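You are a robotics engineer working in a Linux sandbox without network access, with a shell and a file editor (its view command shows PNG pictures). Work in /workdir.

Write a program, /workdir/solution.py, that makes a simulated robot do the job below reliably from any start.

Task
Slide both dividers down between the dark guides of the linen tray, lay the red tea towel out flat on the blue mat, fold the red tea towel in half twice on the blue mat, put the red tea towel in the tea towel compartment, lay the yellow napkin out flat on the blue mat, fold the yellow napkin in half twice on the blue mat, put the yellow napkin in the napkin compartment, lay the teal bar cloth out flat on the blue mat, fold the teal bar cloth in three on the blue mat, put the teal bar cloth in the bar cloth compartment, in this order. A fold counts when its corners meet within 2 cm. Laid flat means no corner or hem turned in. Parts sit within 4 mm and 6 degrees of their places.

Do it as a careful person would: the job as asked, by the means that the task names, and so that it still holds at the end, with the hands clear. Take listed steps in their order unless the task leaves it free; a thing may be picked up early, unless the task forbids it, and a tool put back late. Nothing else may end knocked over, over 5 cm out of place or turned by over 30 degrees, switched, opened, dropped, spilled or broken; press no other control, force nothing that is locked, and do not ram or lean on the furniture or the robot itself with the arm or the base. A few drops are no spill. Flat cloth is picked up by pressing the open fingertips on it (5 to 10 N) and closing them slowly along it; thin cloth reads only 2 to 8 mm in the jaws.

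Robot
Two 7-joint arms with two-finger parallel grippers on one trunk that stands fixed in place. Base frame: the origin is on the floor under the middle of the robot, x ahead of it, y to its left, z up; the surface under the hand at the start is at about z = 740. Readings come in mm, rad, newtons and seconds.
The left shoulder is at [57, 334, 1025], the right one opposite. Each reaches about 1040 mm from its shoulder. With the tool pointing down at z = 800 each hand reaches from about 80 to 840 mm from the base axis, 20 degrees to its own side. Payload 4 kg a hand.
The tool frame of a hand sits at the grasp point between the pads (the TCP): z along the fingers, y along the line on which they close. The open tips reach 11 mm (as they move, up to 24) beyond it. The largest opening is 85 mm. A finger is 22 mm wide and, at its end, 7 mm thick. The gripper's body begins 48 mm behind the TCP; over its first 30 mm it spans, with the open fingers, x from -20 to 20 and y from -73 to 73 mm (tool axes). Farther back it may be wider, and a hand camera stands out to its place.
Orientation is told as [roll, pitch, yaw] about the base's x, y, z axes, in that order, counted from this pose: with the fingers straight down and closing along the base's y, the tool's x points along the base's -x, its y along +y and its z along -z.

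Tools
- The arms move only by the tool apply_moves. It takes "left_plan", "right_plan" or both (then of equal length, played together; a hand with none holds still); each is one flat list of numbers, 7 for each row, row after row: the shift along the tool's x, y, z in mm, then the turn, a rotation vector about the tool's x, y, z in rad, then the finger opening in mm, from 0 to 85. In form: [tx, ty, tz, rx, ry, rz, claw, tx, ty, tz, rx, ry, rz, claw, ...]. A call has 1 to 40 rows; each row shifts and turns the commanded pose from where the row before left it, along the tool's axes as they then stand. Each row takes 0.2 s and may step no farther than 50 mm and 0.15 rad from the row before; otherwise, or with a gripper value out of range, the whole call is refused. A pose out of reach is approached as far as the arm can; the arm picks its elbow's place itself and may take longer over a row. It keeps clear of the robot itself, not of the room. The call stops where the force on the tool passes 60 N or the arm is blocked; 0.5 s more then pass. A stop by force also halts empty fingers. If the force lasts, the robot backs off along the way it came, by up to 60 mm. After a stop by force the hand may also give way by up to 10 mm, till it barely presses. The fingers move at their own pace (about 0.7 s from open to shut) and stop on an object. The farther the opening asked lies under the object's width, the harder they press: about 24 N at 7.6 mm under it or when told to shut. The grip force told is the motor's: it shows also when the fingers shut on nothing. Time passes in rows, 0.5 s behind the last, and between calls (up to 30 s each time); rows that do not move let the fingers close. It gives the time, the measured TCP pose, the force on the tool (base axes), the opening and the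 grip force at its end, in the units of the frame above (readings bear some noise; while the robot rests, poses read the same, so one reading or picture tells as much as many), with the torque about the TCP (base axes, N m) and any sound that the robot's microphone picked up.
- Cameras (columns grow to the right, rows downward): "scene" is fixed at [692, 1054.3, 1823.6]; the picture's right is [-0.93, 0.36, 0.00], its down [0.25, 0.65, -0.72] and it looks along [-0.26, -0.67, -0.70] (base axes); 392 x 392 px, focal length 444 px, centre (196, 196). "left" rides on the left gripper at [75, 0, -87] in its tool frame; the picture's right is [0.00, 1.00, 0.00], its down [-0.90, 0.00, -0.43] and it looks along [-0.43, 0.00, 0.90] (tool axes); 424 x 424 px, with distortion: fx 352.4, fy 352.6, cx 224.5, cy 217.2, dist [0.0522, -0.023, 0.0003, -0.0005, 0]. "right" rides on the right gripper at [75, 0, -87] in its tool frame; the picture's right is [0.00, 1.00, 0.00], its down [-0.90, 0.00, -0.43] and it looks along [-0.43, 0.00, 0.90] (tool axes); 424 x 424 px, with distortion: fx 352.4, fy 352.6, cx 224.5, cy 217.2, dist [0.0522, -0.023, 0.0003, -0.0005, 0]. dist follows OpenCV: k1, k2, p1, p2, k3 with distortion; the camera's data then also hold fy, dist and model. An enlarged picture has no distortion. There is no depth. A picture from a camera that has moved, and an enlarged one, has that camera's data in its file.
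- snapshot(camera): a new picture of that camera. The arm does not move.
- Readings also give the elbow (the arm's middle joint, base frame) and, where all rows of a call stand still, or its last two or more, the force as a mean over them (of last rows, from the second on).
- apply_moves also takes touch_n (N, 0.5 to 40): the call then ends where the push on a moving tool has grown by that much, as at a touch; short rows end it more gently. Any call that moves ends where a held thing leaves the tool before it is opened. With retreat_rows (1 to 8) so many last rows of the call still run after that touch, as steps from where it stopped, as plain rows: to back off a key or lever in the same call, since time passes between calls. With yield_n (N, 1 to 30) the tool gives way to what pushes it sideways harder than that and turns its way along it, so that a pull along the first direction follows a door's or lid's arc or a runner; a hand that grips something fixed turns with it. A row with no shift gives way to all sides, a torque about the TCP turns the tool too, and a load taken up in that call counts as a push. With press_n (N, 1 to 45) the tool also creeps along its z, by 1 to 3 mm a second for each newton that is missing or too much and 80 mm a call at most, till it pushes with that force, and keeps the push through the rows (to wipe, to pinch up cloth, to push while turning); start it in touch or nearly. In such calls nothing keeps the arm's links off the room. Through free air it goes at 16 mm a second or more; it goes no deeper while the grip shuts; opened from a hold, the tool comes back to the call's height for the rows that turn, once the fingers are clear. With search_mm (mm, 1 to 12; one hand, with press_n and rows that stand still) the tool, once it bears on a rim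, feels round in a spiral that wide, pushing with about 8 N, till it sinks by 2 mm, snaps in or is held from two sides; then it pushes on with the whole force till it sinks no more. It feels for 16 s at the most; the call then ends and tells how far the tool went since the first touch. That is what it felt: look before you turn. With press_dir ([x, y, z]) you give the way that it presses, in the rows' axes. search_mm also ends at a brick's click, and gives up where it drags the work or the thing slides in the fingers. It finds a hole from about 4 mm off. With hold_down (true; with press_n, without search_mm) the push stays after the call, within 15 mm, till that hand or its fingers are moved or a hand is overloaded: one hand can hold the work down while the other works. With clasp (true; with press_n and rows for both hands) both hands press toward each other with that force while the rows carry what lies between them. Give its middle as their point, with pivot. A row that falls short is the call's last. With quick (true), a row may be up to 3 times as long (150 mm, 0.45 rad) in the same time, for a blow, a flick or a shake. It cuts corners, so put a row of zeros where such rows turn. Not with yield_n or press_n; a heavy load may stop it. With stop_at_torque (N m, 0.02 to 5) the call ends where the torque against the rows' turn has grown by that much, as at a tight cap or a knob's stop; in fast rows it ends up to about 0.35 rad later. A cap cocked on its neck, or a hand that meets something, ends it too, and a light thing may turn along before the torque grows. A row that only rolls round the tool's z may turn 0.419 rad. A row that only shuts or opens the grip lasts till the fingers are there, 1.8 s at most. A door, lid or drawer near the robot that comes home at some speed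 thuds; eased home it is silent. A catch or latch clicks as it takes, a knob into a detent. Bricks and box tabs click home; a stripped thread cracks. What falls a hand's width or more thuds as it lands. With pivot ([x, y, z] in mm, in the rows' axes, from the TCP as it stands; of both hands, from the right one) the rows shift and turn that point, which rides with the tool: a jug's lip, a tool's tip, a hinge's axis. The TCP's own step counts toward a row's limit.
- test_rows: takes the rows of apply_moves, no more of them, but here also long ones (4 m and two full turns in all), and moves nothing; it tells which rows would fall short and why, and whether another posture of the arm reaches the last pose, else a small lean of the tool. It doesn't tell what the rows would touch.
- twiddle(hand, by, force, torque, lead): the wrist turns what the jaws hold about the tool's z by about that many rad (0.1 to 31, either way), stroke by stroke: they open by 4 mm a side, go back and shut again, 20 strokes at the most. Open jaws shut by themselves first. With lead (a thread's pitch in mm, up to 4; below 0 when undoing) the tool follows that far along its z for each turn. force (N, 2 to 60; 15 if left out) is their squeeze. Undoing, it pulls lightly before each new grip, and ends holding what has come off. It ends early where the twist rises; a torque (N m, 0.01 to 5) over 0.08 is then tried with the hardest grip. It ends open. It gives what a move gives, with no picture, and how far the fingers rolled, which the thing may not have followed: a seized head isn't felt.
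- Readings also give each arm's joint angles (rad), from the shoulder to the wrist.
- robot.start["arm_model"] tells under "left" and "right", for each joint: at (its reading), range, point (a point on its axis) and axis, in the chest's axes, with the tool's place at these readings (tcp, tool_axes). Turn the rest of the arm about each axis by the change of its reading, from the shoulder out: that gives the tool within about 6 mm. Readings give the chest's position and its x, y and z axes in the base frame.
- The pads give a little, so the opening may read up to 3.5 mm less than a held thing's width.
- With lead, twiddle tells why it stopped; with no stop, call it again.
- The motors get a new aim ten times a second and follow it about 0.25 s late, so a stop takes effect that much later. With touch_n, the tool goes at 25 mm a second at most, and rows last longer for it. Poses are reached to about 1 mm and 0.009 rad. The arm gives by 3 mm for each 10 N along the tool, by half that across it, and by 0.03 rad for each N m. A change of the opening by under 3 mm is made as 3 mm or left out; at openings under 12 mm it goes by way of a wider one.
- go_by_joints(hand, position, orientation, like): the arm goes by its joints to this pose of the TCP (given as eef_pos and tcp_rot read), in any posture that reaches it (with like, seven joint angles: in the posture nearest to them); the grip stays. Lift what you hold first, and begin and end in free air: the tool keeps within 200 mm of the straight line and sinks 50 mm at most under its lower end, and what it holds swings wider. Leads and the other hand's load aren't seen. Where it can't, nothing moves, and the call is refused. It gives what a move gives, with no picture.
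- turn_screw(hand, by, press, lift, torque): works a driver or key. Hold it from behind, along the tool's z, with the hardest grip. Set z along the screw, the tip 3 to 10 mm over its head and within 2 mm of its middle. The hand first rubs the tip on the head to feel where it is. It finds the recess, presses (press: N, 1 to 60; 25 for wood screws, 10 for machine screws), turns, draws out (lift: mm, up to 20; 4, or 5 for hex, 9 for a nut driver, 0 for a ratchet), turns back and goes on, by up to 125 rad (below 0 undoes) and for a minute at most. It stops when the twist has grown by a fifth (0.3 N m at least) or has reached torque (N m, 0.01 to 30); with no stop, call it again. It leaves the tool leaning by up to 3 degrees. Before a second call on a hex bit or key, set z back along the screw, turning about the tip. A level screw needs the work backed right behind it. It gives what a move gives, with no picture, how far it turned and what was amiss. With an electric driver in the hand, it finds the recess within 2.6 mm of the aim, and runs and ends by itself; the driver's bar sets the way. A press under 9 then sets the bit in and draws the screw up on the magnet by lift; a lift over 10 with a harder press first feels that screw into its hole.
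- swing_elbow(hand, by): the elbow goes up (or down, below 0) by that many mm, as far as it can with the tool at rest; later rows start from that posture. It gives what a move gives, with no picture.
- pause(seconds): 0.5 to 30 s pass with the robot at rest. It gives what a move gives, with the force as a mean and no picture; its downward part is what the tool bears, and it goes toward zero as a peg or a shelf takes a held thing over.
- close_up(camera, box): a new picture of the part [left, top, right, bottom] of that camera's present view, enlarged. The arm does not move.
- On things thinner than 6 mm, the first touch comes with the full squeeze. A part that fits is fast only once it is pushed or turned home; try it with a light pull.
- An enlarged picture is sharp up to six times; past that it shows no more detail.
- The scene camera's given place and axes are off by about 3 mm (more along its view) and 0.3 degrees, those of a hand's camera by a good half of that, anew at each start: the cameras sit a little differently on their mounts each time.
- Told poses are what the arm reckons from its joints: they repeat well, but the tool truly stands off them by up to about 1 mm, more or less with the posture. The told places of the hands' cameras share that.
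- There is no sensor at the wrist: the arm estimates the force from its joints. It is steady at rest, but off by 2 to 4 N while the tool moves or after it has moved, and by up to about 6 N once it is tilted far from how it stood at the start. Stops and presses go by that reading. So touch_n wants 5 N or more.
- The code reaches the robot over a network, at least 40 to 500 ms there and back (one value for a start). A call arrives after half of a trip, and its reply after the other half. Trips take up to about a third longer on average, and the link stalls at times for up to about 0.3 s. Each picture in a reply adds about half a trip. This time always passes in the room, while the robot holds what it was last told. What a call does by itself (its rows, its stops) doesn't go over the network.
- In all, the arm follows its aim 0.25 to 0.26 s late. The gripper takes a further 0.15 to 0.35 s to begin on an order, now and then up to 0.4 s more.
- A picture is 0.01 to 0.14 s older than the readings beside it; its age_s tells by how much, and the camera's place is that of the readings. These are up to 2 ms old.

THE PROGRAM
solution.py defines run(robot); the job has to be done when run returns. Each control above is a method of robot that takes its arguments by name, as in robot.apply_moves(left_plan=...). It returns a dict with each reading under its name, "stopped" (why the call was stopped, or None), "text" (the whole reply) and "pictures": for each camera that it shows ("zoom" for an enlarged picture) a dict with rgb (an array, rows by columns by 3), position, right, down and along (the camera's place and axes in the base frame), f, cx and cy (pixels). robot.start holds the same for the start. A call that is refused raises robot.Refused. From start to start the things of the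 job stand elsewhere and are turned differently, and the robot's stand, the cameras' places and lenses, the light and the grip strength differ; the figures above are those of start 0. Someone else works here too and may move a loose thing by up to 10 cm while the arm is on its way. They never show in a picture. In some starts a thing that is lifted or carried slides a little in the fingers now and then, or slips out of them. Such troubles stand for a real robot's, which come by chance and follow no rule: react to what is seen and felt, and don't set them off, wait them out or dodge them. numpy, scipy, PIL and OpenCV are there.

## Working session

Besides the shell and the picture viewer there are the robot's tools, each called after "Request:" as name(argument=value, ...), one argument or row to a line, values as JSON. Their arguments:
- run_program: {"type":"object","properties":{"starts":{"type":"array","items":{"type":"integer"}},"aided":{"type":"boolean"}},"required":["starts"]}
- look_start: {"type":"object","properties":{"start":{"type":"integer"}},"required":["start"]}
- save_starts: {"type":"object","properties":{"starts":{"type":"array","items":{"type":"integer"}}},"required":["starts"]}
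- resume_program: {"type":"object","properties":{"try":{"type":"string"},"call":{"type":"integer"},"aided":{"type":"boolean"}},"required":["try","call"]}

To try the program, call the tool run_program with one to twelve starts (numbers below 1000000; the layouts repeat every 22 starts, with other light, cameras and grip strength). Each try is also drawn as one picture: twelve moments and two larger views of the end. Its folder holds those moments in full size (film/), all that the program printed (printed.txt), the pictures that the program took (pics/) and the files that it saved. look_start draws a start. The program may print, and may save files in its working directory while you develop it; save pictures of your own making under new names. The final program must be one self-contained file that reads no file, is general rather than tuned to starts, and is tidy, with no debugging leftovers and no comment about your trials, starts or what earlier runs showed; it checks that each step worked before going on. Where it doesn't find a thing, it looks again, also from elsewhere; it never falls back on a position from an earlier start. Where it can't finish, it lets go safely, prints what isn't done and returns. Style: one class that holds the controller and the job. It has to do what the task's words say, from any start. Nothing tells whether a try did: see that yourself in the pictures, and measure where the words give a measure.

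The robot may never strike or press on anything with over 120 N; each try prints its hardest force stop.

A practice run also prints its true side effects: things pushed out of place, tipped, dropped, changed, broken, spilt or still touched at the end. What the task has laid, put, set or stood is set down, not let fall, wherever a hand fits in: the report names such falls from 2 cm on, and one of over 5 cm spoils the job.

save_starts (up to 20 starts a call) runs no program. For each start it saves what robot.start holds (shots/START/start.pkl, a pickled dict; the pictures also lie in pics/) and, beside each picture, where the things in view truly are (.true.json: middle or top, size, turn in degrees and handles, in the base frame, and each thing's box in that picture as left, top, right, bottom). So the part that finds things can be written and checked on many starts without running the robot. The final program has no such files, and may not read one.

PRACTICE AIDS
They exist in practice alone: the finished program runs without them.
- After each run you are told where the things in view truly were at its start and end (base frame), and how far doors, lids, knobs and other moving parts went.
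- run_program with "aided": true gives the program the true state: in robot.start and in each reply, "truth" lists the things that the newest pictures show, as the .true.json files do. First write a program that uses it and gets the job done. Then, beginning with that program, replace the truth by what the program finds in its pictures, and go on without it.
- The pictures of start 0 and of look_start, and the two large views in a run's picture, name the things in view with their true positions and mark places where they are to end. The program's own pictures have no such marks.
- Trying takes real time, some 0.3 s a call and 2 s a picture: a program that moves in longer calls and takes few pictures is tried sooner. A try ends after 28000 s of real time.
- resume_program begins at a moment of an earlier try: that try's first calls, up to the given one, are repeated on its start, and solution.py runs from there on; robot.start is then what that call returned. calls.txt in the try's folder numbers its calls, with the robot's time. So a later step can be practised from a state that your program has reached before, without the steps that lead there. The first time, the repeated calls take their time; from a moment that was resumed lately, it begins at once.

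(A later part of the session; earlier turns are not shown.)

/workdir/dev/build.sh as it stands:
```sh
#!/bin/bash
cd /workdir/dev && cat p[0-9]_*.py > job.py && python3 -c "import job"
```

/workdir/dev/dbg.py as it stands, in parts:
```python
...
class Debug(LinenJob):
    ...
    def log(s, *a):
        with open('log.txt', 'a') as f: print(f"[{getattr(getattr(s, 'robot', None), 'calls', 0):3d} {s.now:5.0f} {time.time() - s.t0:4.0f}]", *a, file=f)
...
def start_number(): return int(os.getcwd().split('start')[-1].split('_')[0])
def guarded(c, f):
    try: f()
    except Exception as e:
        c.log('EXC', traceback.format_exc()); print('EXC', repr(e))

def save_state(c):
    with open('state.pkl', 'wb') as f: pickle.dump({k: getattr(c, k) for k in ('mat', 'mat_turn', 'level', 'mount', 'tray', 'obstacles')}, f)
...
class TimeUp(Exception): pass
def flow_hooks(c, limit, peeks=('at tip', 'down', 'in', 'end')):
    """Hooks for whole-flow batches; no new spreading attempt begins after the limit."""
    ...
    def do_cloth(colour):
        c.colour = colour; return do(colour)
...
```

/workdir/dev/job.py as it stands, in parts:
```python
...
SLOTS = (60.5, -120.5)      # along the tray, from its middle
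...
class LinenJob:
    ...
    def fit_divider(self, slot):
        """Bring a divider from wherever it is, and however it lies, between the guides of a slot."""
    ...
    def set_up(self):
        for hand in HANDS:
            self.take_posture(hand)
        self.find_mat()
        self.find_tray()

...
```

```bash
cd /workdir; dev/build.sh; cat > solution.py <<'EOF'
import sys; sys.path.insert(0, '/workdir/dev')
from dbg import *
def run(robot):
    n = start_number(); c = Debug(robot); flow_hooks(c, 600, peeks=('at tip', 'down', 'hung', 'laid', 'in', 'end'))
    c.variant = dict(opening=(42, 62)[n // 2 % 2])
    def go():
        c.set_up()
        for slot in SLOTS: c.fit_divider(slot)
        save_state(c)
        try:
            for k in range(2): c.do_cloth(['red', 'yellow'][(n + k) % 2])
        except TimeUp: c.log('RES time up')
    guarded(c, go)
EOF
```

```text
(no output)
```

Request:
run_program(
  starts=[111,116,96,97,98,99,100,101,102,103,105,106],
  aided=true,
)

```text
start 111: the program ran to its end; ended at 1139 s after 433 calls; force stops 0; side effects: none; picture: runs/062_start111/film.png
truly, at the start (base frame, mm): bamboo divider middle [743.0, -114.0, 766.0], turned -101.0 degrees; bamboo divider middle [792.0, -124.0, 766.0], turned -101.0 degrees; red tea towel middle [656.0, 362.0, 758.0], its own corners [[732.0, 419.0, 741.0], [763.0, 350.0, 741.0], [724.0, 280.0, 741.0], [620.0, 453.0, 742.0]], 23% lying open; blue mat top [490.0, -40.0, 742.0], turned -90.0 degrees; tea towel compartment top [726.0, -460.0, 748.0], turned -90.0 degrees; yellow napkin middle [430.0, 330.0, 755.0], its own corners [[402.0, 426.0, 741.0], [385.0, 292.0, 743.0], [434.0, 267.0, 758.0], [477.0, 432.0, 741.0]], 33% lying open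; napkin compartment top [545.0, -460.0, 748.0], turned -90.0 degrees; teal bar cloth middle [764.0, 107.0, 762.0], its own corners [[835.0, 109.0, 744.0], [753.0, 18.0, 746.0], [820.0, 66.0, 760.0], [694.0, 223.0, 746.0]], 27% lying open; bar cloth compartment top [394.0, -460.0, 748.0], turned -90.0 degrees; bamboo linen tray middle [575.0, -460.0, 764.0], turned -90.0 degrees; divider rest middle [768.0, -119.0, 750.0], turned -101.0 degrees
truly, at the end (base frame, mm): bamboo divider middle [636.0, -458.0, 768.0], turned -90.0 degrees; bamboo divider middle [455.0, -458.0, 768.0], turned -90.0 degrees; red tea towel middle [468.0, -56.0, 765.0], its own corners [[395.0, -85.0, 743.0], [498.0, -94.0, 765.0], [461.0, -39.0, 755.0], [497.0, -11.0, 743.0]], 16% lying open; blue mat top [490.0, -40.0, 742.0], turned -90.0 degrees; tea towel compartment top [726.0, -460.0, 748.0], turned -90.0 degrees; yellow napkin middle [539.0, -398.0, 754.0], its own corners [[477.0, -460.0, 751.0], [482.0, -462.0, 749.0], [482.0, -466.0, 750.0], [481.0, -466.0, 751.0]], 23% lying open; napkin compartment top [545.0, -460.0, 748.0], turned -90.0 degrees; teal bar cloth middle [764.0, 107.0, 762.0], its own corners [[835.0, 109.0, 744.0], [753.0, 18.0, 746.0], [820.0, 66.0, 760.0], [693.0, 223.0, 747.0]], 27% lying open; bar cloth compartment top [394.0, -460.0, 748.0], turned -90.0 degrees; bamboo linen tray middle [575.0, -460.0, 764.0], turned -90.0 degrees

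start 116: the program ran to its end; ended at 632 s after 274 calls; force stops 0; side effects: none; picture: runs/062_start116/film.png
truly, at the start (base frame, mm): bamboo divider middle [695.0, 100.0, 766.0], turned -96.0 degrees; bamboo divider middle [745.0, 95.0, 766.0], turned -96.0 degrees; red tea towel middle [673.0, 631.0, 757.0], its own corners [[758.0, 675.0, 741.0], [796.0, 627.0, 741.0], [730.0, 548.0, 741.0], [534.0, 645.0, 741.0]], 26% lying open; blue mat top [440.0, 210.0, 742.0], turned -90.0 degrees; tea towel compartment top [676.0, -210.0, 748.0], turned -90.0 degrees; yellow napkin middle [354.0, 641.0, 756.0], its own corners [[327.0, 733.0, 741.0], [307.0, 609.0, 742.0], [457.0, 544.0, 741.0], [392.0, 754.0, 743.0]], 37% lying open; napkin compartment top [495.0, -210.0, 748.0], turned -90.0 degrees; teal bar cloth middle [753.0, 364.0, 764.0], its own corners [[821.0, 357.0, 744.0], [735.0, 313.0, 745.0], [816.0, 349.0, 772.0], [729.0, 476.0, 743.0]], 26% lying open; bar cloth compartment top [344.0, -210.0, 748.0], turned -90.0 degrees; bamboo linen tray middle [525.0, -210.0, 764.0], turned -90.0 degrees
truly, at the end (base frame, mm): bamboo divider middle [585.0, -212.0, 768.0], turned 90.0 degrees; bamboo divider middle [404.0, -212.0, 768.0], turned 90.0 degrees; red tea towel middle [490.0, 160.0, 745.0], its own corners [[579.0, 394.0, 743.0], [318.0, 308.0, 743.0], [450.0, -81.0, 741.0], [464.0, 16.0, 745.0]], 74% lying open; blue mat top [440.0, 210.0, 742.0], turned -90.0 degrees; tea towel compartment top [676.0, -210.0, 748.0], turned -90.0 degrees; yellow napkin middle [354.0, 641.0, 756.0], its own corners [[327.0, 733.0, 741.0], [307.0, 609.0, 742.0], [457.0, 544.0, 741.0], [392.0, 754.0, 743.0]], 37% lying open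; napkin compartment top [495.0, -211.0, 748.0], turned -90.0 degrees; teal bar cloth middle [753.0, 364.0, 764.0], its own corners [[821.0, 357.0, 744.0], [735.0, 313.0, 745.0], [816.0, 349.0, 772.0], [729.0, 476.0, 743.0]], 26% lying open; bar cloth compartment top [344.0, -211.0, 748.0], turned -90.0 degrees; bamboo linen tray middle [525.0, -211.0, 764.0], turned -90.0 degrees

start 96: the program ran to its end; ended at 910 s after 453 calls; force stops 0; side effects: none; picture: runs/062_start96/film.png
truly, at the start (base frame, mm): bamboo divider middle [677.0, -122.0, 766.0], turned -85.0 degrees; bamboo divider middle [727.0, -117.0, 766.0], turned -85.0 degrees; red tea towel middle [688.0, 349.0, 758.0], its own corners [[763.0, 408.0, 741.0], [805.0, 365.0, 745.0], [734.0, 302.0, 754.0], [554.0, 365.0, 741.0]], 25% lying open; blue mat top [440.0, -40.0, 742.0], turned -90.0 degrees; tea towel compartment top [676.0, -460.0, 748.0], turned -90.0 degrees; yellow napkin middle [404.0, 351.0, 757.0], its own corners [[381.0, 439.0, 741.0], [351.0, 309.0, 742.0], [431.0, 243.0, 742.0], [447.0, 455.0, 742.0]], 33% lying open; napkin compartment top [495.0, -460.0, 748.0], turned -90.0 degrees; teal bar cloth middle [732.0, 127.0, 763.0], its own corners [[790.0, 148.0, 743.0], [723.0, 70.0, 743.0], [797.0, 123.0, 754.0], [692.0, 239.0, 746.0]], 26% lying open; bar cloth compartment top [344.0, -460.0, 748.0], turned -90.0 degrees; divider rest middle [702.0, -120.0, 750.0], turned -85.0 degrees; bamboo linen tray middle [525.0, -460.0, 764.0], turned -90.0 degrees
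truly, at the end (base frame, mm): bamboo divider middle [587.0, -454.0, 768.0], turned 90.0 degrees; bamboo divider middle [405.0, -454.0, 768.0], turned 90.0 degrees; red tea towel middle [658.0, -444.0, 757.0], its own corners [[607.0, -539.0, 765.0], [611.0, -531.0, 764.0], [590.0, -533.0, 749.0], [589.0, -522.0, 791.0]], 24% lying open; blue mat top [440.0, -40.0, 742.0], turned -90.0 degrees; tea towel compartment top [677.0, -456.0, 748.0], turned -90.0 degrees; yellow napkin middle [481.0, -404.0, 757.0], its own corners [[427.0, -459.0, 762.0], [408.0, -448.0, 748.0], [408.0, -457.0, 755.0], [427.0, -460.0, 761.0]], 23% lying open; napkin compartment top [496.0, -456.0, 748.0], turned -90.0 degrees; teal bar cloth middle [732.0, 127.0, 763.0], its own corners [[790.0, 148.0, 743.0], [723.0, 70.0, 743.0], [797.0, 123.0, 754.0], [692.0, 239.0, 746.0]], 26% lying open; bar cloth compartment top [345.0, -456.0, 748.0], turned -90.0 degrees; bamboo linen tray middle [526.0, -456.0, 764.0], turned -90.0 degrees

start 97: the program ran to its end; ended at 720 s after 407 calls; force stops 0; side effects: none; picture: runs/062_start97/film.png
truly, at the start (base frame, mm): bamboo divider middle [666.0, -57.0, 766.0], turned -90.0 degrees; bamboo divider middle [716.0, -57.0, 766.0], turned -90.0 degrees; red tea towel middle [699.0, 417.0, 757.0], its own corners [[768.0, 482.0, 741.0], [818.0, 433.0, 756.0], [770.0, 338.0, 741.0], [577.0, 389.0, 747.0]], 23% lying open; blue mat top [440.0, 10.0, 742.0], turned -90.0 degrees; tea towel compartment top [676.0, -410.0, 748.0], turned -90.0 degrees; yellow napkin middle [418.0, 394.0, 755.0], its own corners [[352.0, 459.0, 741.0], [391.0, 345.0, 742.0], [505.0, 291.0, 741.0], [457.0, 522.0, 741.0]], 38%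 lying open; napkin compartment top [495.0, -410.0, 748.0], turned -90.0 degrees; teal bar cloth middle [738.0, 157.0, 761.0], its own corners [[797.0, 169.0, 753.0], [738.0, 81.0, 747.0], [804.0, 145.0, 747.0], [666.0, 253.0, 744.0]], 26% lying open; bar cloth compartment top [344.0, -410.0, 748.0], turned -90.0 degrees; divider rest middle [691.0, -57.0, 750.0], turned -90.0 degrees; bamboo linen tray middle [525.0, -410.0, 764.0], turned -90.0 degrees
truly, at the end (base frame, mm): bamboo divider middle [585.0, -407.0, 768.0], turned 90.0 degrees; bamboo divider middle [404.0, -406.0, 768.0], turned -90.0 degrees; red tea towel middle [401.0, 45.0, 760.0], its own corners [[445.0, -24.0, 754.0], [456.0, 73.0, 763.0], [444.0, 50.0, 743.0], [414.0, -36.0, 751.0]], 17% lying open; blue mat top [440.0, 10.0, 742.0], turned -90.0 degrees; tea towel compartment top [677.0, -406.0, 748.0], turned -90.0 degrees; yellow napkin middle [489.0, -350.0, 754.0], its own corners [[413.0, -410.0, 749.0], [412.0, -397.0, 751.0], [425.0, -416.0, 750.0], [431.0, -409.0, 750.0]], 26% lying open; napkin compartment top [496.0, -407.0, 748.0], turned -90.0 degrees; teal bar cloth middle [738.0, 157.0, 761.0], its own corners [[797.0, 169.0, 753.0], [738.0, 81.0, 747.0], [804.0, 145.0, 747.0], [666.0, 253.0, 744.0]], 26% lying open; bar cloth compartment top [345.0, -408.0, 748.0], turned -90.0 degrees; bamboo linen tray middle [526.0, -407.0, 764.0], turned -90.0 degrees

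start 98: the program ran to its end; ended at 791 s after 263 calls; force stops 0; side effects: none; picture: runs/062_start98/film.png
truly, at the start (base frame, mm): bamboo divider middle [738.0, -247.0, 766.0], turned -92.0 degrees; bamboo divider middle [788.0, -248.0, 766.0], turned -92.0 degrees; red tea towel middle [638.0, 249.0, 757.0], its own corners [[732.0, 296.0, 741.0], [762.0, 239.0, 745.0], [671.0, 126.0, 741.0], [484.0, 271.0, 745.0]], 26% lying open; blue mat top [490.0, -140.0, 742.0], turned -90.0 degrees; tea towel compartment top [726.0, -560.0, 748.0], turned -90.0 degrees; yellow napkin middle [391.0, 241.0, 755.0], its own corners [[360.0, 334.0, 741.0], [354.0, 203.0, 741.0], [439.0, 118.0, 741.0], [437.0, 353.0, 741.0]], 36% lying open; napkin compartment top [545.0, -560.0, 748.0], turned -90.0 degrees; teal bar cloth middle [782.0, 27.0, 763.0], its own corners [[840.0, 48.0, 743.0], [773.0, -30.0, 743.0], [847.0, 23.0, 754.0], [742.0, 139.0, 746.0]], 26% lying open; bar cloth compartment top [394.0, -560.0, 748.0], turned -90.0 degrees; divider rest middle [763.0, -247.0, 750.0], turned -92.0 degrees; bamboo linen tray middle [575.0, -560.0, 764.0], turned -90.0 degrees
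truly, at the end (base frame, mm): bamboo divider middle [635.0, -557.0, 768.0], turned 90.0 degrees; bamboo divider middle [455.0, -557.0, 768.0], turned -90.0 degrees; red tea towel middle [524.0, -110.0, 745.0], its own corners [[418.0, 110.0, 743.0], [544.0, 70.0, 743.0], [652.0, -305.0, 757.0], [381.0, -300.0, 751.0]], 80% lying open; blue mat top [490.0, -140.0, 742.0], turned -90.0 degrees; tea towel compartment top [726.0, -559.0, 748.0], turned -90.0 degrees; yellow napkin middle [391.0, 241.0, 755.0], its own corners [[360.0, 334.0, 741.0], [354.0, 203.0, 741.0], [439.0, 118.0, 741.0], [437.0, 353.0, 741.0]], 36% lying open; napkin compartment top [545.0, -559.0, 748.0], turned -90.0 degrees; teal bar cloth middle [782.0, 27.0, 763.0], its own corners [[840.0, 48.0, 743.0], [773.0, -30.0, 743.0], [847.0, 23.0, 754.0], [742.0, 139.0, 746.0]], 26% lying open; bar cloth compartment top [394.0, -558.0, 748.0], turned -90.0 degrees; bamboo linen tray middle [575.0, -559.0, 764.0], turned -90.0 degrees

start 99: the program ran to its end; ended at 682 s after 354 calls; force stops 0; side effects: none; picture: runs/062_start99/film.png
truly, at the start (base frame, mm): bamboo divider middle [675.0, -35.0, 766.0], turned -95.0 degrees; bamboo divider middle [725.0, -39.0, 766.0], turned -95.0 degrees; red tea towel middle [659.0, 399.0, 756.0], its own corners [[733.0, 462.0, 741.0], [771.0, 413.0, 741.0], [734.0, 328.0, 744.0], [523.0, 409.0, 741.0]], 25% lying open; blue mat top [440.0, 10.0, 742.0], turned -90.0 degrees; tea towel compartment top [676.0, -410.0, 748.0], turned -90.0 degrees; yellow napkin middle [340.0, 385.0, 756.0], its own corners [[298.0, 452.0, 741.0], [294.0, 324.0, 743.0], [390.0, 267.0, 744.0], [398.0, 448.0, 741.0]], 34% lying open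; napkin compartment top [495.0, -410.0, 748.0], turned -90.0 degrees; teal bar cloth middle [730.0, 153.0, 767.0], its own corners [[789.0, 167.0, 744.0], [705.0, 96.0, 744.0], [777.0, 131.0, 778.0], [678.0, 249.0, 743.0]], 25% lying open; bar cloth compartment top [344.0, -410.0, 748.0], turned -90.0 degrees; divider rest middle [700.0, -37.0, 750.0], turned -95.0 degrees; bamboo linen tray middle [525.0, -410.0, 764.0], turned -90.0 degrees
truly, at the end (base frame, mm): bamboo divider middle [585.0, -408.0, 768.0], turned 90.0 degrees; bamboo divider middle [404.0, -408.0, 768.0], turned -90.0 degrees; red tea towel middle [659.0, 399.0, 756.0], its own corners [[733.0, 462.0, 741.0], [771.0, 413.0, 741.0], [734.0, 328.0, 744.0], [523.0, 409.0, 741.0]], 25% lying open; blue mat top [440.0, 10.0, 742.0], turned -90.0 degrees; tea towel compartment top [676.0, -410.0, 748.0], turned -90.0 degrees; yellow napkin middle [399.0, -54.0, 756.0], its own corners [[416.0, -22.0, 743.0], [374.0, 4.0, 744.0], [467.0, 72.0, 743.0], [445.0, -74.0, 753.0]], 27% lying open; napkin compartment top [495.0, -410.0, 748.0], turned -90.0 degrees; teal bar cloth middle [723.0, 152.0, 764.0], its own corners [[791.0, 163.0, 744.0], [698.0, 97.0, 745.0], [747.0, 130.0, 794.0], [678.0, 249.0, 743.0]], 29% lying open; bar cloth compartment top [344.0, -410.0, 748.0], turned -90.0 degrees; bamboo linen tray middle [525.0, -410.0, 764.0], turned -90.0 degrees

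start 100: the program ran to its end; ended at 282 s after 186 calls; force stops 0; side effects: none; picture: runs/062_start100/film.png
truly, at the start (base frame, mm): bamboo divider middle [672.0, -78.0, 766.0], turned -89.0 degrees; bamboo divider middle [722.0, -77.0, 766.0], turned -89.0 degrees; red tea towel middle [633.0, 453.0, 757.0], its own corners [[698.0, 509.0, 741.0], [743.0, 468.0, 751.0], [677.0, 361.0, 749.0], [502.0, 474.0, 741.0]], 23% lying open; blue mat top [440.0, 10.0, 742.0], turned -90.0 degrees; tea towel compartment top [676.0, -410.0, 748.0], turned -90.0 degrees; yellow napkin middle [364.0, 359.0, 756.0], its own corners [[343.0, 455.0, 741.0], [328.0, 322.0, 741.0], [381.0, 238.0, 756.0], [426.0, 463.0, 741.0]], 34% lying open; napkin compartment top [495.0, -410.0, 748.0], turned -90.0 degrees; teal bar cloth middle [695.0, 179.0, 762.0], its own corners [[758.0, 196.0, 744.0], [694.0, 97.0, 746.0], [751.0, 162.0, 762.0], [639.0, 281.0, 744.0]], 27% lying open; bar cloth compartment top [344.0, -410.0, 748.0], turned -90.0 degrees; bamboo linen tray middle [525.0, -410.0, 764.0], turned -90.0 degrees; divider rest middle [697.0, -78.0, 750.0], turned -89.0 degrees
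truly, at the end (base frame, mm): bamboo divider middle [587.0, -406.0, 768.0], turned -90.0 degrees; bamboo divider middle [438.0, -346.0, 776.0], turned 89.0 degrees; red tea towel middle [633.0, 453.0, 757.0], its own corners [[698.0, 509.0, 741.0], [743.0, 468.0, 751.0], [677.0, 361.0, 749.0], [502.0, 474.0, 741.0]], 23% lying open; blue mat top [440.0, 10.0, 742.0], turned -90.0 degrees; tea towel compartment top [677.0, -407.0, 748.0], turned -90.0 degrees; yellow napkin middle [364.0, 359.0, 756.0], its own corners [[343.0, 455.0, 741.0], [328.0, 322.0, 741.0], [381.0, 238.0, 756.0], [426.0, 463.0, 741.0]], 34% lying open; napkin compartment top [496.0, -407.0, 748.0], turned -90.0 degrees; teal bar cloth middle [695.0, 179.0, 762.0], its own corners [[758.0, 196.0, 744.0], [694.0, 97.0, 746.0], [751.0, 162.0, 762.0], [639.0, 281.0, 744.0]], 27% lying open; bar cloth compartment top [345.0, -407.0, 748.0], turned -90.0 degrees; bamboo linen tray middle [526.0, -407.0, 764.0], turned -90.0 degrees
EXC Stuck('a divider is not to be seen')

start 101: the program ran to its end; ended at 358 s after 209 calls; force stops 0; side effects: none; picture: runs/062_start101/film.png
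truly, at the start (base frame, mm): bamboo divider middle [725.0, -168.0, 766.0], turned -80.0 degrees; bamboo divider middle [774.0, -160.0, 766.0], turned -80.0 degrees; red tea towel middle [662.0, 315.0, 758.0], its own corners [[751.0, 336.0, 741.0], [758.0, 265.0, 741.0], [698.0, 208.0, 741.0], [553.0, 363.0, 750.0]], 23% lying open; blue mat top [440.0, -90.0, 742.0], turned -90.0 degrees; tea towel compartment top [676.0, -510.0, 748.0], turned -90.0 degrees; yellow napkin middle [368.0, 321.0, 756.0], its own corners [[320.0, 402.0, 741.0], [333.0, 264.0, 742.0], [401.0, 288.0, 784.0], [410.0, 398.0, 741.0]], 32% lying open; napkin compartment top [495.0, -510.0, 748.0], turned -90.0 degrees; teal bar cloth middle [751.0, 57.0, 762.0], its own corners [[815.0, 68.0, 744.0], [734.0, -24.0, 747.0], [804.0, 39.0, 770.0], [702.0, 164.0, 743.0]], 26% lying open; bar cloth compartment top [344.0, -510.0, 748.0], turned -90.0 degrees
truly, at the end (base frame, mm): bamboo divider middle [612.0, -523.0, 772.0], turned 90.0 degrees; bamboo divider middle [586.0, -508.0, 768.0], turned 90.0 degrees; red tea towel middle [662.0, 315.0, 758.0], its own corners [[751.0, 336.0, 741.0], [758.0, 265.0, 741.0], [698.0, 208.0, 741.0], [553.0, 363.0, 750.0]], 23% lying open; blue mat top [440.0, -90.0, 742.0], turned -90.0 degrees; tea towel compartment top [676.0, -510.0, 748.0], turned -90.0 degrees; yellow napkin middle [368.0, 321.0, 756.0], its own corners [[320.0, 402.0, 741.0], [333.0, 264.0, 742.0], [401.0, 288.0, 784.0], [410.0, 398.0, 741.0]], 32% lying open; napkin compartment top [495.0, -510.0, 748.0], turned -90.0 degrees; teal bar cloth middle [751.0, 57.0, 762.0], its own corners [[815.0, 68.0, 744.0], [734.0, -24.0, 748.0], [804.0, 38.0, 770.0], [702.0, 164.0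, 743.0]], 26% lying open; bar cloth compartment top [344.0, -510.0, 748.0], turned -90.0 degrees; bamboo linen tray middle [525.0, -510.0, 764.0], turned -90.0 degrees
EXC Stuck('a divider is not to be seen')

start 102: the program ran to its end; ended at 760 s after 300 calls; force stops 0; side effects: none; picture: runs/062_start102/film.png
truly, at the start (base frame, mm): bamboo divider middle [681.0, -198.0, 766.0], turned -93.0 degrees; bamboo divider middle [731.0, -201.0, 766.0], turned -93.0 degrees; red tea towel middle [643.0, 360.0, 756.0], its own corners [[734.0, 389.0, 741.0], [762.0, 333.0, 741.0], [678.0, 256.0, 742.0], [550.0, 441.0, 747.0]], 23% lying open; blue mat top [440.0, -90.0, 742.0], turned -90.0 degrees; tea towel compartment top [676.0, -510.0, 748.0], turned -90.0 degrees; yellow napkin middle [377.0, 307.0, 758.0], its own corners [[349.0, 382.0, 741.0], [338.0, 268.0, 742.0], [379.0, 202.0, 744.0], [432.0, 407.0, 741.0]], 30% lying open; napkin compartment top [495.0, -510.0, 748.0], turned -90.0 degrees; teal bar cloth middle [701.0, 60.0, 761.0], its own corners [[765.0, 57.0, 744.0], [689.0, 7.0, 742.0], [766.0, 49.0, 769.0], [669.0, 173.0, 743.0]], 27% lying open; bar cloth compartment top [344.0, -510.0, 748.0], turned -90.0 degrees; divider rest middle [706.0, -199.0, 750.0], turned -93.0 degrees; bamboo linen tray middle [525.0, -510.0, 764.0], turned -90.0 degrees
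truly, at the end (base frame, mm): bamboo divider middle [586.0, -508.0, 768.0], turned 90.0 degrees; bamboo divider middle [404.0, -508.0, 768.0], turned 90.0 degrees; red tea towel middle [467.0, -102.0, 744.0], its own corners [[295.0, 71.0, 743.0], [559.0, 127.0, 743.0], [629.0, -263.0, 761.0], [382.0, -290.0, 743.0]], 95% lying open; blue mat top [440.0, -90.0, 742.0], turned -90.0 degrees; tea towel compartment top [676.0, -509.0, 748.0], turned -90.0 degrees; yellow napkin middle [377.0, 307.0, 758.0], its own corners [[349.0, 382.0, 741.0], [338.0, 268.0, 742.0], [379.0, 202.0, 744.0], [432.0, 407.0, 741.0]], 30% lying open; napkin compartment top [495.0, -509.0, 748.0], turned -90.0 degrees; teal bar cloth middle [701.0, 60.0, 761.0], its own corners [[765.0, 57.0, 744.0], [689.0, 7.0, 742.0], [766.0, 49.0, 769.0], [669.0, 173.0, 743.0]], 27% lying open; bar cloth compartment top [344.0, -509.0, 748.0], turned -90.0 degrees; bamboo linen tray middle [525.0, -509.0, 764.0], turned -90.0 degrees

start 103: the program ran to its end; ended at 749 s after 335 calls; force stops 0; side effects: none; picture: runs/062_start103/film.png
truly, at the start (base frame, mm): bamboo divider middle [698.0, -191.0, 766.0], turned -88.0 degrees; bamboo divider middle [747.0, -189.0, 766.0], turned -88.0 degrees; red tea towel middle [637.0, 341.0, 761.0], its own corners [[712.0, 396.0, 741.0], [750.0, 344.0, 747.0], [682.0, 291.0, 741.0], [546.0, 403.0, 741.0]], 23% lying open; blue mat top [440.0, -90.0, 742.0], turned -90.0 degrees; tea towel compartment top [676.0, -510.0, 748.0], turned -90.0 degrees; yellow napkin middle [354.0, 324.0, 756.0], its own corners [[332.0, 409.0, 741.0], [308.0, 276.0, 742.0], [391.0, 210.0, 754.0], [386.0, 435.0, 741.0]], 33% lying open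; napkin compartment top [495.0, -510.0, 748.0], turned -90.0 degrees; teal bar cloth middle [756.0, 67.0, 762.0], its own corners [[819.0, 45.0, 750.0], [727.0, -13.0, 744.0], [799.0, 44.0, 774.0], [734.0, 185.0, 743.0]], 25% lying open; bar cloth compartment top [344.0, -510.0, 748.0], turned -90.0 degrees; bamboo linen tray middle [525.0, -510.0, 764.0], turned -90.0 degrees; divider rest middle [722.0, -190.0, 750.0], turned -88.0 degrees
truly, at the end (base frame, mm): bamboo divider middle [587.0, -507.0, 768.0], turned 90.0 degrees; bamboo divider middle [405.0, -507.0, 768.0], turned 90.0 degrees; red tea towel middle [637.0, 341.0, 761.0], its own corners [[712.0, 396.0, 741.0], [750.0, 344.0, 747.0], [682.0, 291.0, 741.0], [546.0, 403.0, 741.0]], 23% lying open; blue mat top [440.0, -90.0, 742.0], turned -90.0 degrees; tea towel compartment top [676.0, -508.0, 748.0], turned -90.0 degrees; yellow napkin middle [404.0, -121.0, 754.0], its own corners [[400.0, -198.0, 743.0], [386.0, -201.0, 746.0], [525.0, -33.0, 745.0], [473.0, -86.0, 743.0]], 29% lying open; napkin compartment top [495.0, -509.0, 748.0], turned -90.0 degrees; teal bar cloth middle [756.0, 67.0, 762.0], its own corners [[819.0, 45.0, 750.0], [727.0, -13.0, 744.0], [799.0, 44.0, 774.0], [734.0, 185.0, 743.0]], 25% lying open; bar cloth compartment top [344.0, -509.0, 748.0], turned -90.0 degrees; bamboo linen tray middle [525.0, -508.0, 764.0], turned -90.0 degrees

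start 105: the program ran to its end; ended at 903 s after 389 calls; force stops 0; side effects: none; picture: runs/062_start105/film.png
truly, at the start (base frame, mm): bamboo divider middle [713.0, -191.0, 766.0], turned -100.0 degrees; bamboo divider middle [762.0, -200.0, 766.0], turned -100.0 degrees; red tea towel middle [695.0, 307.0, 759.0], its own corners [[778.0, 350.0, 741.0], [807.0, 301.0, 741.0], [755.0, 241.0, 741.0], [577.0, 350.0, 741.0]], 22% lying open; blue mat top [440.0, -90.0, 742.0], turned -90.0 degrees; tea towel compartment top [676.0, -510.0, 748.0], turned -90.0 degrees; yellow napkin middle [428.0, 329.0, 755.0], its own corners [[377.0, 406.0, 741.0], [394.0, 280.0, 742.0], [504.0, 213.0, 742.0], [450.0, 450.0, 742.0]], 37% lying open; napkin compartment top [495.0, -510.0, 748.0], turned -90.0 degrees; teal bar cloth middle [732.0, 77.0, 763.0], its own corners [[790.0, 98.0, 743.0], [723.0, 20.0, 743.0], [797.0, 73.0, 754.0], [692.0, 189.0, 746.0]], 26% lying open; bar cloth compartment top [344.0, -510.0, 748.0], turned -90.0 degrees; divider rest middle [737.0, -195.0, 750.0], turned -100.0 degrees; bamboo linen tray middle [525.0, -510.0, 764.0], turned -90.0 degrees
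truly, at the end (base frame, mm): bamboo divider middle [586.0, -505.0, 768.0], turned 90.0 degrees; bamboo divider middle [406.0, -505.0, 768.0], turned -90.0 degrees; red tea towel middle [678.0, -500.0, 753.0], its own corners [[619.0, -593.0, 757.0], [616.0, -596.0, 755.0], [608.0, -598.0, 751.0], [614.0, -604.0, 749.0]], 25% lying open; blue mat top [440.0, -90.0, 742.0], turned -90.0 degrees; tea towel compartment top [676.0, -506.0, 748.0], turned -90.0 degrees; yellow napkin middle [472.0, -450.0, 760.0], its own corners [[443.0, -527.0, 760.0], [411.0, -490.0, 782.0], [410.0, -493.0, 783.0], [433.0, -511.0, 757.0]], 24% lying open; napkin compartment top [495.0, -506.0, 748.0], turned -90.0 degrees; teal bar cloth middle [732.0, 77.0, 763.0], its own corners [[790.0, 98.0, 743.0], [723.0, 20.0, 743.0], [797.0, 73.0, 754.0], [692.0, 189.0, 746.0]], 26% lying open; bar cloth compartment top [344.0, -507.0, 748.0], turned -90.0 degrees; bamboo linen tray middle [525.0, -506.0, 764.0], turned -90.0 degrees

start 106: the program ran to its end; ended at 1025 s after 422 calls; force stops 0; side effects: none; picture: runs/062_start106/film.png
truly, at the start (base frame, mm): bamboo divider middle [705.0, -185.0, 766.0], turned -90.0 degrees; bamboo divider middle [755.0, -186.0, 766.0], turned -90.0 degrees; red tea towel middle [630.0, 338.0, 757.0], its own corners [[714.0, 385.0, 741.0], [755.0, 340.0, 743.0], [683.0, 256.0, 741.0], [502.0, 357.0, 741.0]], 24% lying open; blue mat top [440.0, -90.0, 742.0], turned -90.0 degrees; tea towel compartment top [676.0, -510.0, 748.0], turned -90.0 degrees; yellow napkin middle [364.0, 275.0, 755.0], its own corners [[353.0, 360.0, 741.0], [323.0, 237.0, 741.0], [379.0, 218.0, 765.0], [417.0, 378.0, 741.0]],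 29% lying open; napkin compartment top [495.0, -510.0, 748.0], turned -90.0 degrees; teal bar cloth middle [752.0, 64.0, 763.0], its own corners [[815.0, 57.0, 744.0], [722.0, 11.0, 745.0], [813.0, 47.0, 749.0], [723.0, 176.0, 745.0]], 27% lying open; bar cloth compartment top [344.0, -510.0, 748.0], turned -90.0 degrees
truly, at the end (base frame, mm): bamboo divider middle [586.0, -508.0, 768.0], turned 90.0 degrees; bamboo divider middle [405.0, -507.0, 768.0], turned -90.0 degrees; red tea towel middle [454.0, -138.0, 760.0], its own corners [[426.0, -119.0, 774.0], [436.0, -107.0, 768.0], [409.0, -49.0, 753.0], [499.0, -139.0, 743.0]], 19% lying open; blue mat top [440.0, -90.0, 742.0], turned -90.0 degrees; tea towel compartment top [676.0, -509.0, 748.0], turned -90.0 degrees; yellow napkin middle [364.0, 275.0, 755.0], its own corners [[353.0, 360.0, 741.0], [323.0, 237.0, 741.0], [379.0, 218.0, 765.0], [417.0, 378.0, 741.0]], 29% lying open; napkin compartment top [495.0, -509.0, 748.0], turned -90.0 degrees; teal bar cloth middle [752.0, 64.0, 763.0], its own corners [[815.0, 57.0, 744.0], [722.0, 11.0, 745.0], [813.0, 47.0, 749.0], [723.0, 176.0, 745.0]], 27% lying open; bar cloth compartment top [344.0, -509.0, 748.0], turned -90.0 degrees; bamboo linen tray middle [525.0, -509.0, 764.0], turned -90.0 degrees
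```

```bash
cd /workdir; for n in 100 101; do echo "=== $n"; grep -n -v "^\[.*\]     \." runs/062_start$n/log.txt | cut -c1-230 | head -70; done
```

```text
=== 100
3:[  2    23   22] > find_mat
15:[ 25    56   64] > tray_at [ 520.84 -413.03]
18:[ 29    65   73] < tray_at [ 526.14 -411.25  764.      6.28    0.      0.  ]
19:[ 30    65   74] > fit_divider 60.50
20:[ 30    65   74] > tray_has_moved
21:[ 31    65   74] < tray_has_moved False
24:[ 38    74   87] > dividers_in <pic> [668.85 -79.79]
25:[ 38    74   88] < dividers_in [[673.51 -79.34 766.     1.58   0.     0.  ], [723.74 -78.74 766.     1.58   0.     0.  ]]
26:[ 38    74   88] > take_divider right [673.51 -79.34 766.     1.58   0.     0.  ] [673.51 -79.34 768.    -1.56   0.     0.  ]
32:[ 44    87  103] < take_divider True
33:[ 44    87  103] > slide_in [0, 0] [ 586.64 -411.16  768.  ] -4.71
36:[ 46    94  116] > tray_has_moved
37:[ 47    94  116] < tray_has_moved False
45:[ 54   102  129] < slide_in False
46:[ 54   102  129] > stand_divider right [0, 0] [440.69 -60.   762.  ] -4.71
53:[ 60   112  144] > tray_has_moved
54:[ 61   112  144] < tray_has_moved False
57:[ 67   117  152] > dividers_in <pic> [440.69 -60.  ]
58:[ 67   117  152] < dividers_in [[441.73 -60.01 762.     1.56   0.     0.  ]]
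59:[ 67   117  152] > take_divider right [441.73 -60.01 762.     1.56   0.     0.  ] [441.73 -60.01 764.    -1.58   0.    -0.  ]
65:[ 73   130  166] < take_divider True
66:[ 73   130  166] > slide_in [0, 0] [ 586.64 -411.16  768.  ] -4.71
69:[ 75   137  178] > tray_has_moved
70:[ 76   137  179] < tray_has_moved False
85:[ 90   153  205] > is_seated [ 586.64 -411.16  768.  ] -4.71
92:[ 96   164  225] < is_seated True
93:[ 96   164  225] < slide_in True
94:[ 96   164  225] > fit_divider -120.50
95:[ 96   164  225] > tray_has_moved
96:[ 97   164  226] < tray_has_moved False
99:[104   170  239] > dividers_in <pic> [719.14 -82.6 ]
100:[104   170  240] < dividers_in [[723.67 -78.72 766.     1.58   0.     0.  ]]
101:[104   170  240] > take_divider right [723.67 -78.72 766.     1.58   0.     0.  ] [723.67 -78.72 768.    -4.7    0.    -0.2 ]
107:[110   180  253] < take_divider True
108:[110   180  253] > slide_in [0, -0.20] [ 405.64 -411.44  768.  ] -4.71
111:[112   184  260] > tray_has_moved
112:[113   184  262] < tray_has_moved False
120:[120   192  277] < slide_in False
121:[120   192  277] > stand_divider right [0, -0.20] [440.69 -60.   762.  ] -4.71
128:[126   202  303] > tray_has_moved
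129:[127   202  304] < tray_has_moved False
132:[133   208  313] > dividers_in <pic> [440.69 -60.  ]
133:[133   208  314] < dividers_in [[441.5  -59.52 762.     1.57   0.     0.  ]]
134:[133   208  314] > take_divider right [441.5  -59.52 762.     1.57   0.     0.  ] [441.5  -59.52 764.    -1.57   0.    -0.  ]
140:[139   221  327] < take_divider True
141:[139   221  327] > slide_in [0, 0] [ 405.64 -411.44  768.  ] -4.71
144:[141   228  338] > tray_has_moved
145:[142   228  338] < tray_has_moved False
153:[149   237  352] < slide_in False
154:[149   237  352] > stand_divider right [0, 0] [440.69 -60.   762.  ] -4.71
158:[152   240  356] > tray_has_moved
159:[153   240  358] < tray_has_moved False
162:[159   246  367] > dividers_in <pic> [440.69 -60.  ]
163:[159   246  368] < dividers_in []
166:[166   252  378] > dividers_in <pic> [406.07 226.3 ]
167:[166   252  378] < dividers_in []
178:[186   282  422] EXC Traceback (most recent call last):
179:  File "/workdir/dev/dbg.py", line 67, in guarded
180:    try: f()
181:         ~^^
182:  File "solution.py", line 8, in go
183:    for slot in SLOTS: c.fit_divider(slot)
184:                       ~~~~~~~~~~~~~^^^^^^
185:  File "/workdir/dev/dbg.py", line 44, in g
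186:    try: r = f(*a, **k)
187:             ~^^^^^^^^^
188:  File "/workdir/dev/job.py", line 933, in fit_divider
189:    found = self.find_dividers(near)
190:  File "/workdir/dev/job.py", line 797, in find_dividers
191:    raise Stuck("a divider is not to be seen")
=== 101
3:[  2    24   21] > find_mat
10:[ 20    48   54] > tray_at [ 537.69 -482.01]
13:[ 24    57   63] < tray_at [ 524.85 -510.8   764.      6.28    0.      0.  ]
14:[ 25    57   64] > fit_divider 60.50
15:[ 25    57   64] > tray_has_moved
16:[ 26    57   65] < tray_has_moved False
19:[ 33    67   76] > dividers_in <pic> [ 728.58 -159.91]
20:[ 33    67   77] < dividers_in [[ 725.02 -168.45  766.      1.74    0.      0.  ], [ 774.89 -160.26  766.      1.74    0.      0.  ]]
21:[ 33    67   77] > take_divider right [ 725.02 -168.45  766.      1.74    0.      0.  ] [ 725.02 -168.45  768.     -1.4     0.      0.  ]
27:[ 39    80   92] < take_divider True
28:[ 39    80   92] > slide_in [0, 0] [ 585.35 -510.83  768.  ] -4.71
31:[ 41    87  105] > tray_has_moved
32:[ 42    87  106] < tray_has_moved False
40:[ 49    97  121] < slide_in False
41:[ 49    97  121] > stand_divider right [0, 0] [439.62 -60.   762.  ] -4.71
48:[ 55   107  136] > tray_has_moved
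49:[ 56   107  137] < tray_has_moved False
52:[ 62   112  145] > dividers_in <pic> [439.62 -60.  ]
53:[ 62   112  145] < dividers_in [[440.85 -61.58 762.     1.56   0.     0.  ]]
54:[ 62   112  145] > take_divider right [440.85 -61.58 762.     1.56   0.     0.  ] [440.85 -61.58 764.    -1.58   0.    -0.  ]
60:[ 68   125  159] < take_divider True
61:[ 68   125  159] > slide_in [0, 0] [ 585.35 -510.83  768.  ] -4.71
63:[ 69   129  164] < slide_in False
64:[ 69   129  164] > tray_has_moved
65:[ 70   129  166] < tray_has_moved False
68:[ 77   136  177] > dividers_in <pic> [ 485.56 -296.01]
69:[ 77   136  177] < dividers_in [[ 522.41 -319.38  762.      2.89    0.      0.  ]]
70:[ 77   136  177] > take_divider right [ 522.41 -319.38  762.      2.89    0.      0.  ] [ 522.41 -319.38  764.     -3.39   -0.      0.  ]
76:[ 83   148  191] < take_divider False
77:[ 84   148  192] > tray_at [ 558.5  -458.95]
82:[ 92   170  220] < tray_at [ 524.68 -510.44  764.      0.      0.      0.  ]
85:[ 99   179  236] > dividers_in <pic> [ 522.41 -319.38]
86:[ 99   179  236] < dividers_in [[ 520.95 -299.68  746.44    2.85   -0.      1.59]]
87:[ 99   179  236] > take_divider right [ 520.95 -299.68  746.44    2.85   -0.      1.59] [ 520.86 -299.87  739.44   -3.44    0.01    0.02]
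93:[105   191  253] < take_divider True
94:[105   191  253] > turn_on_edge right 0 [439.62 -60.   762.  ]
102:[112   208  288] < turn_on_edge [70.00, 0.00]
103:[112   208  288] > stand_divider left [70.00, 0.00] [439.62 -60.   762.  ] 1.57
110:[118   220  306] > tray_has_moved
111:[119   220  307] < tray_has_moved False
114:[125   228  317] > dividers_in <pic> [439.62 -60.  ]
115:[125   228  318] < dividers_in [[440.1  -61.24 762.     1.57   0.     0.  ]]
116:[125   228  318] > take_divider right [440.1  -61.24 762.     1.57   0.     0.  ] [440.1  -61.24 764.    -1.57   0.     0.  ]
122:[131   241  332] < take_divider True
123:[131   241  332] > slide_in [0, 0] [ 585.18 -510.42  768.  ] -4.71
126:[133   248  343] > tray_has_moved
127:[134   248  344] < tray_has_moved False
141:[147   262  359] > is_seated [ 585.18 -510.42  768.  ] -4.71
145:[150   268  367] < is_seated False
146:[150   268  367] < slide_in False
147:[150   268  367] > tray_has_moved
148:[151   268  368] < tray_has_moved False
151:[158   274  378] > dividers_in <pic> [ 779.07 -156.75]
152:[158   274  379] < dividers_in [[ 774.56 -159.81  766.      1.74    0.      0.  ]]
153:[158   274  379] > take_divider right [ 774.56 -159.81  766.      1.74    0.      0.  ] [ 771.95 -160.25  768.     -1.4    -0.12   -0.02]
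159:[164   288  397] < take_divider True
160:[164   288  397] > slide_in [0, 0] [ 585.18 -510.42  768.  ] -4.71
163:[166   296  409] > tray_has_moved
164:[167   296  410] < tray_has_moved False
179:[181   314  441] > is_seated [ 585.18 -510.42  768.  ] -4.71
186:[187   326  457] < is_seated True
187:[187   326  457] < slide_in True
188:[187   326  457] > fit_divider -120.50
189:[187   326  457] > tray_has_moved
190:[188   326  458] < tray_has_moved False
201:[209   358  495] EXC Traceback (most recent call last):
202:  File "/workdir/dev/dbg.py", line 67, in guarded
203:    try: f()
204:         ~^^
205:  File "solution.py", line 8, in go
```

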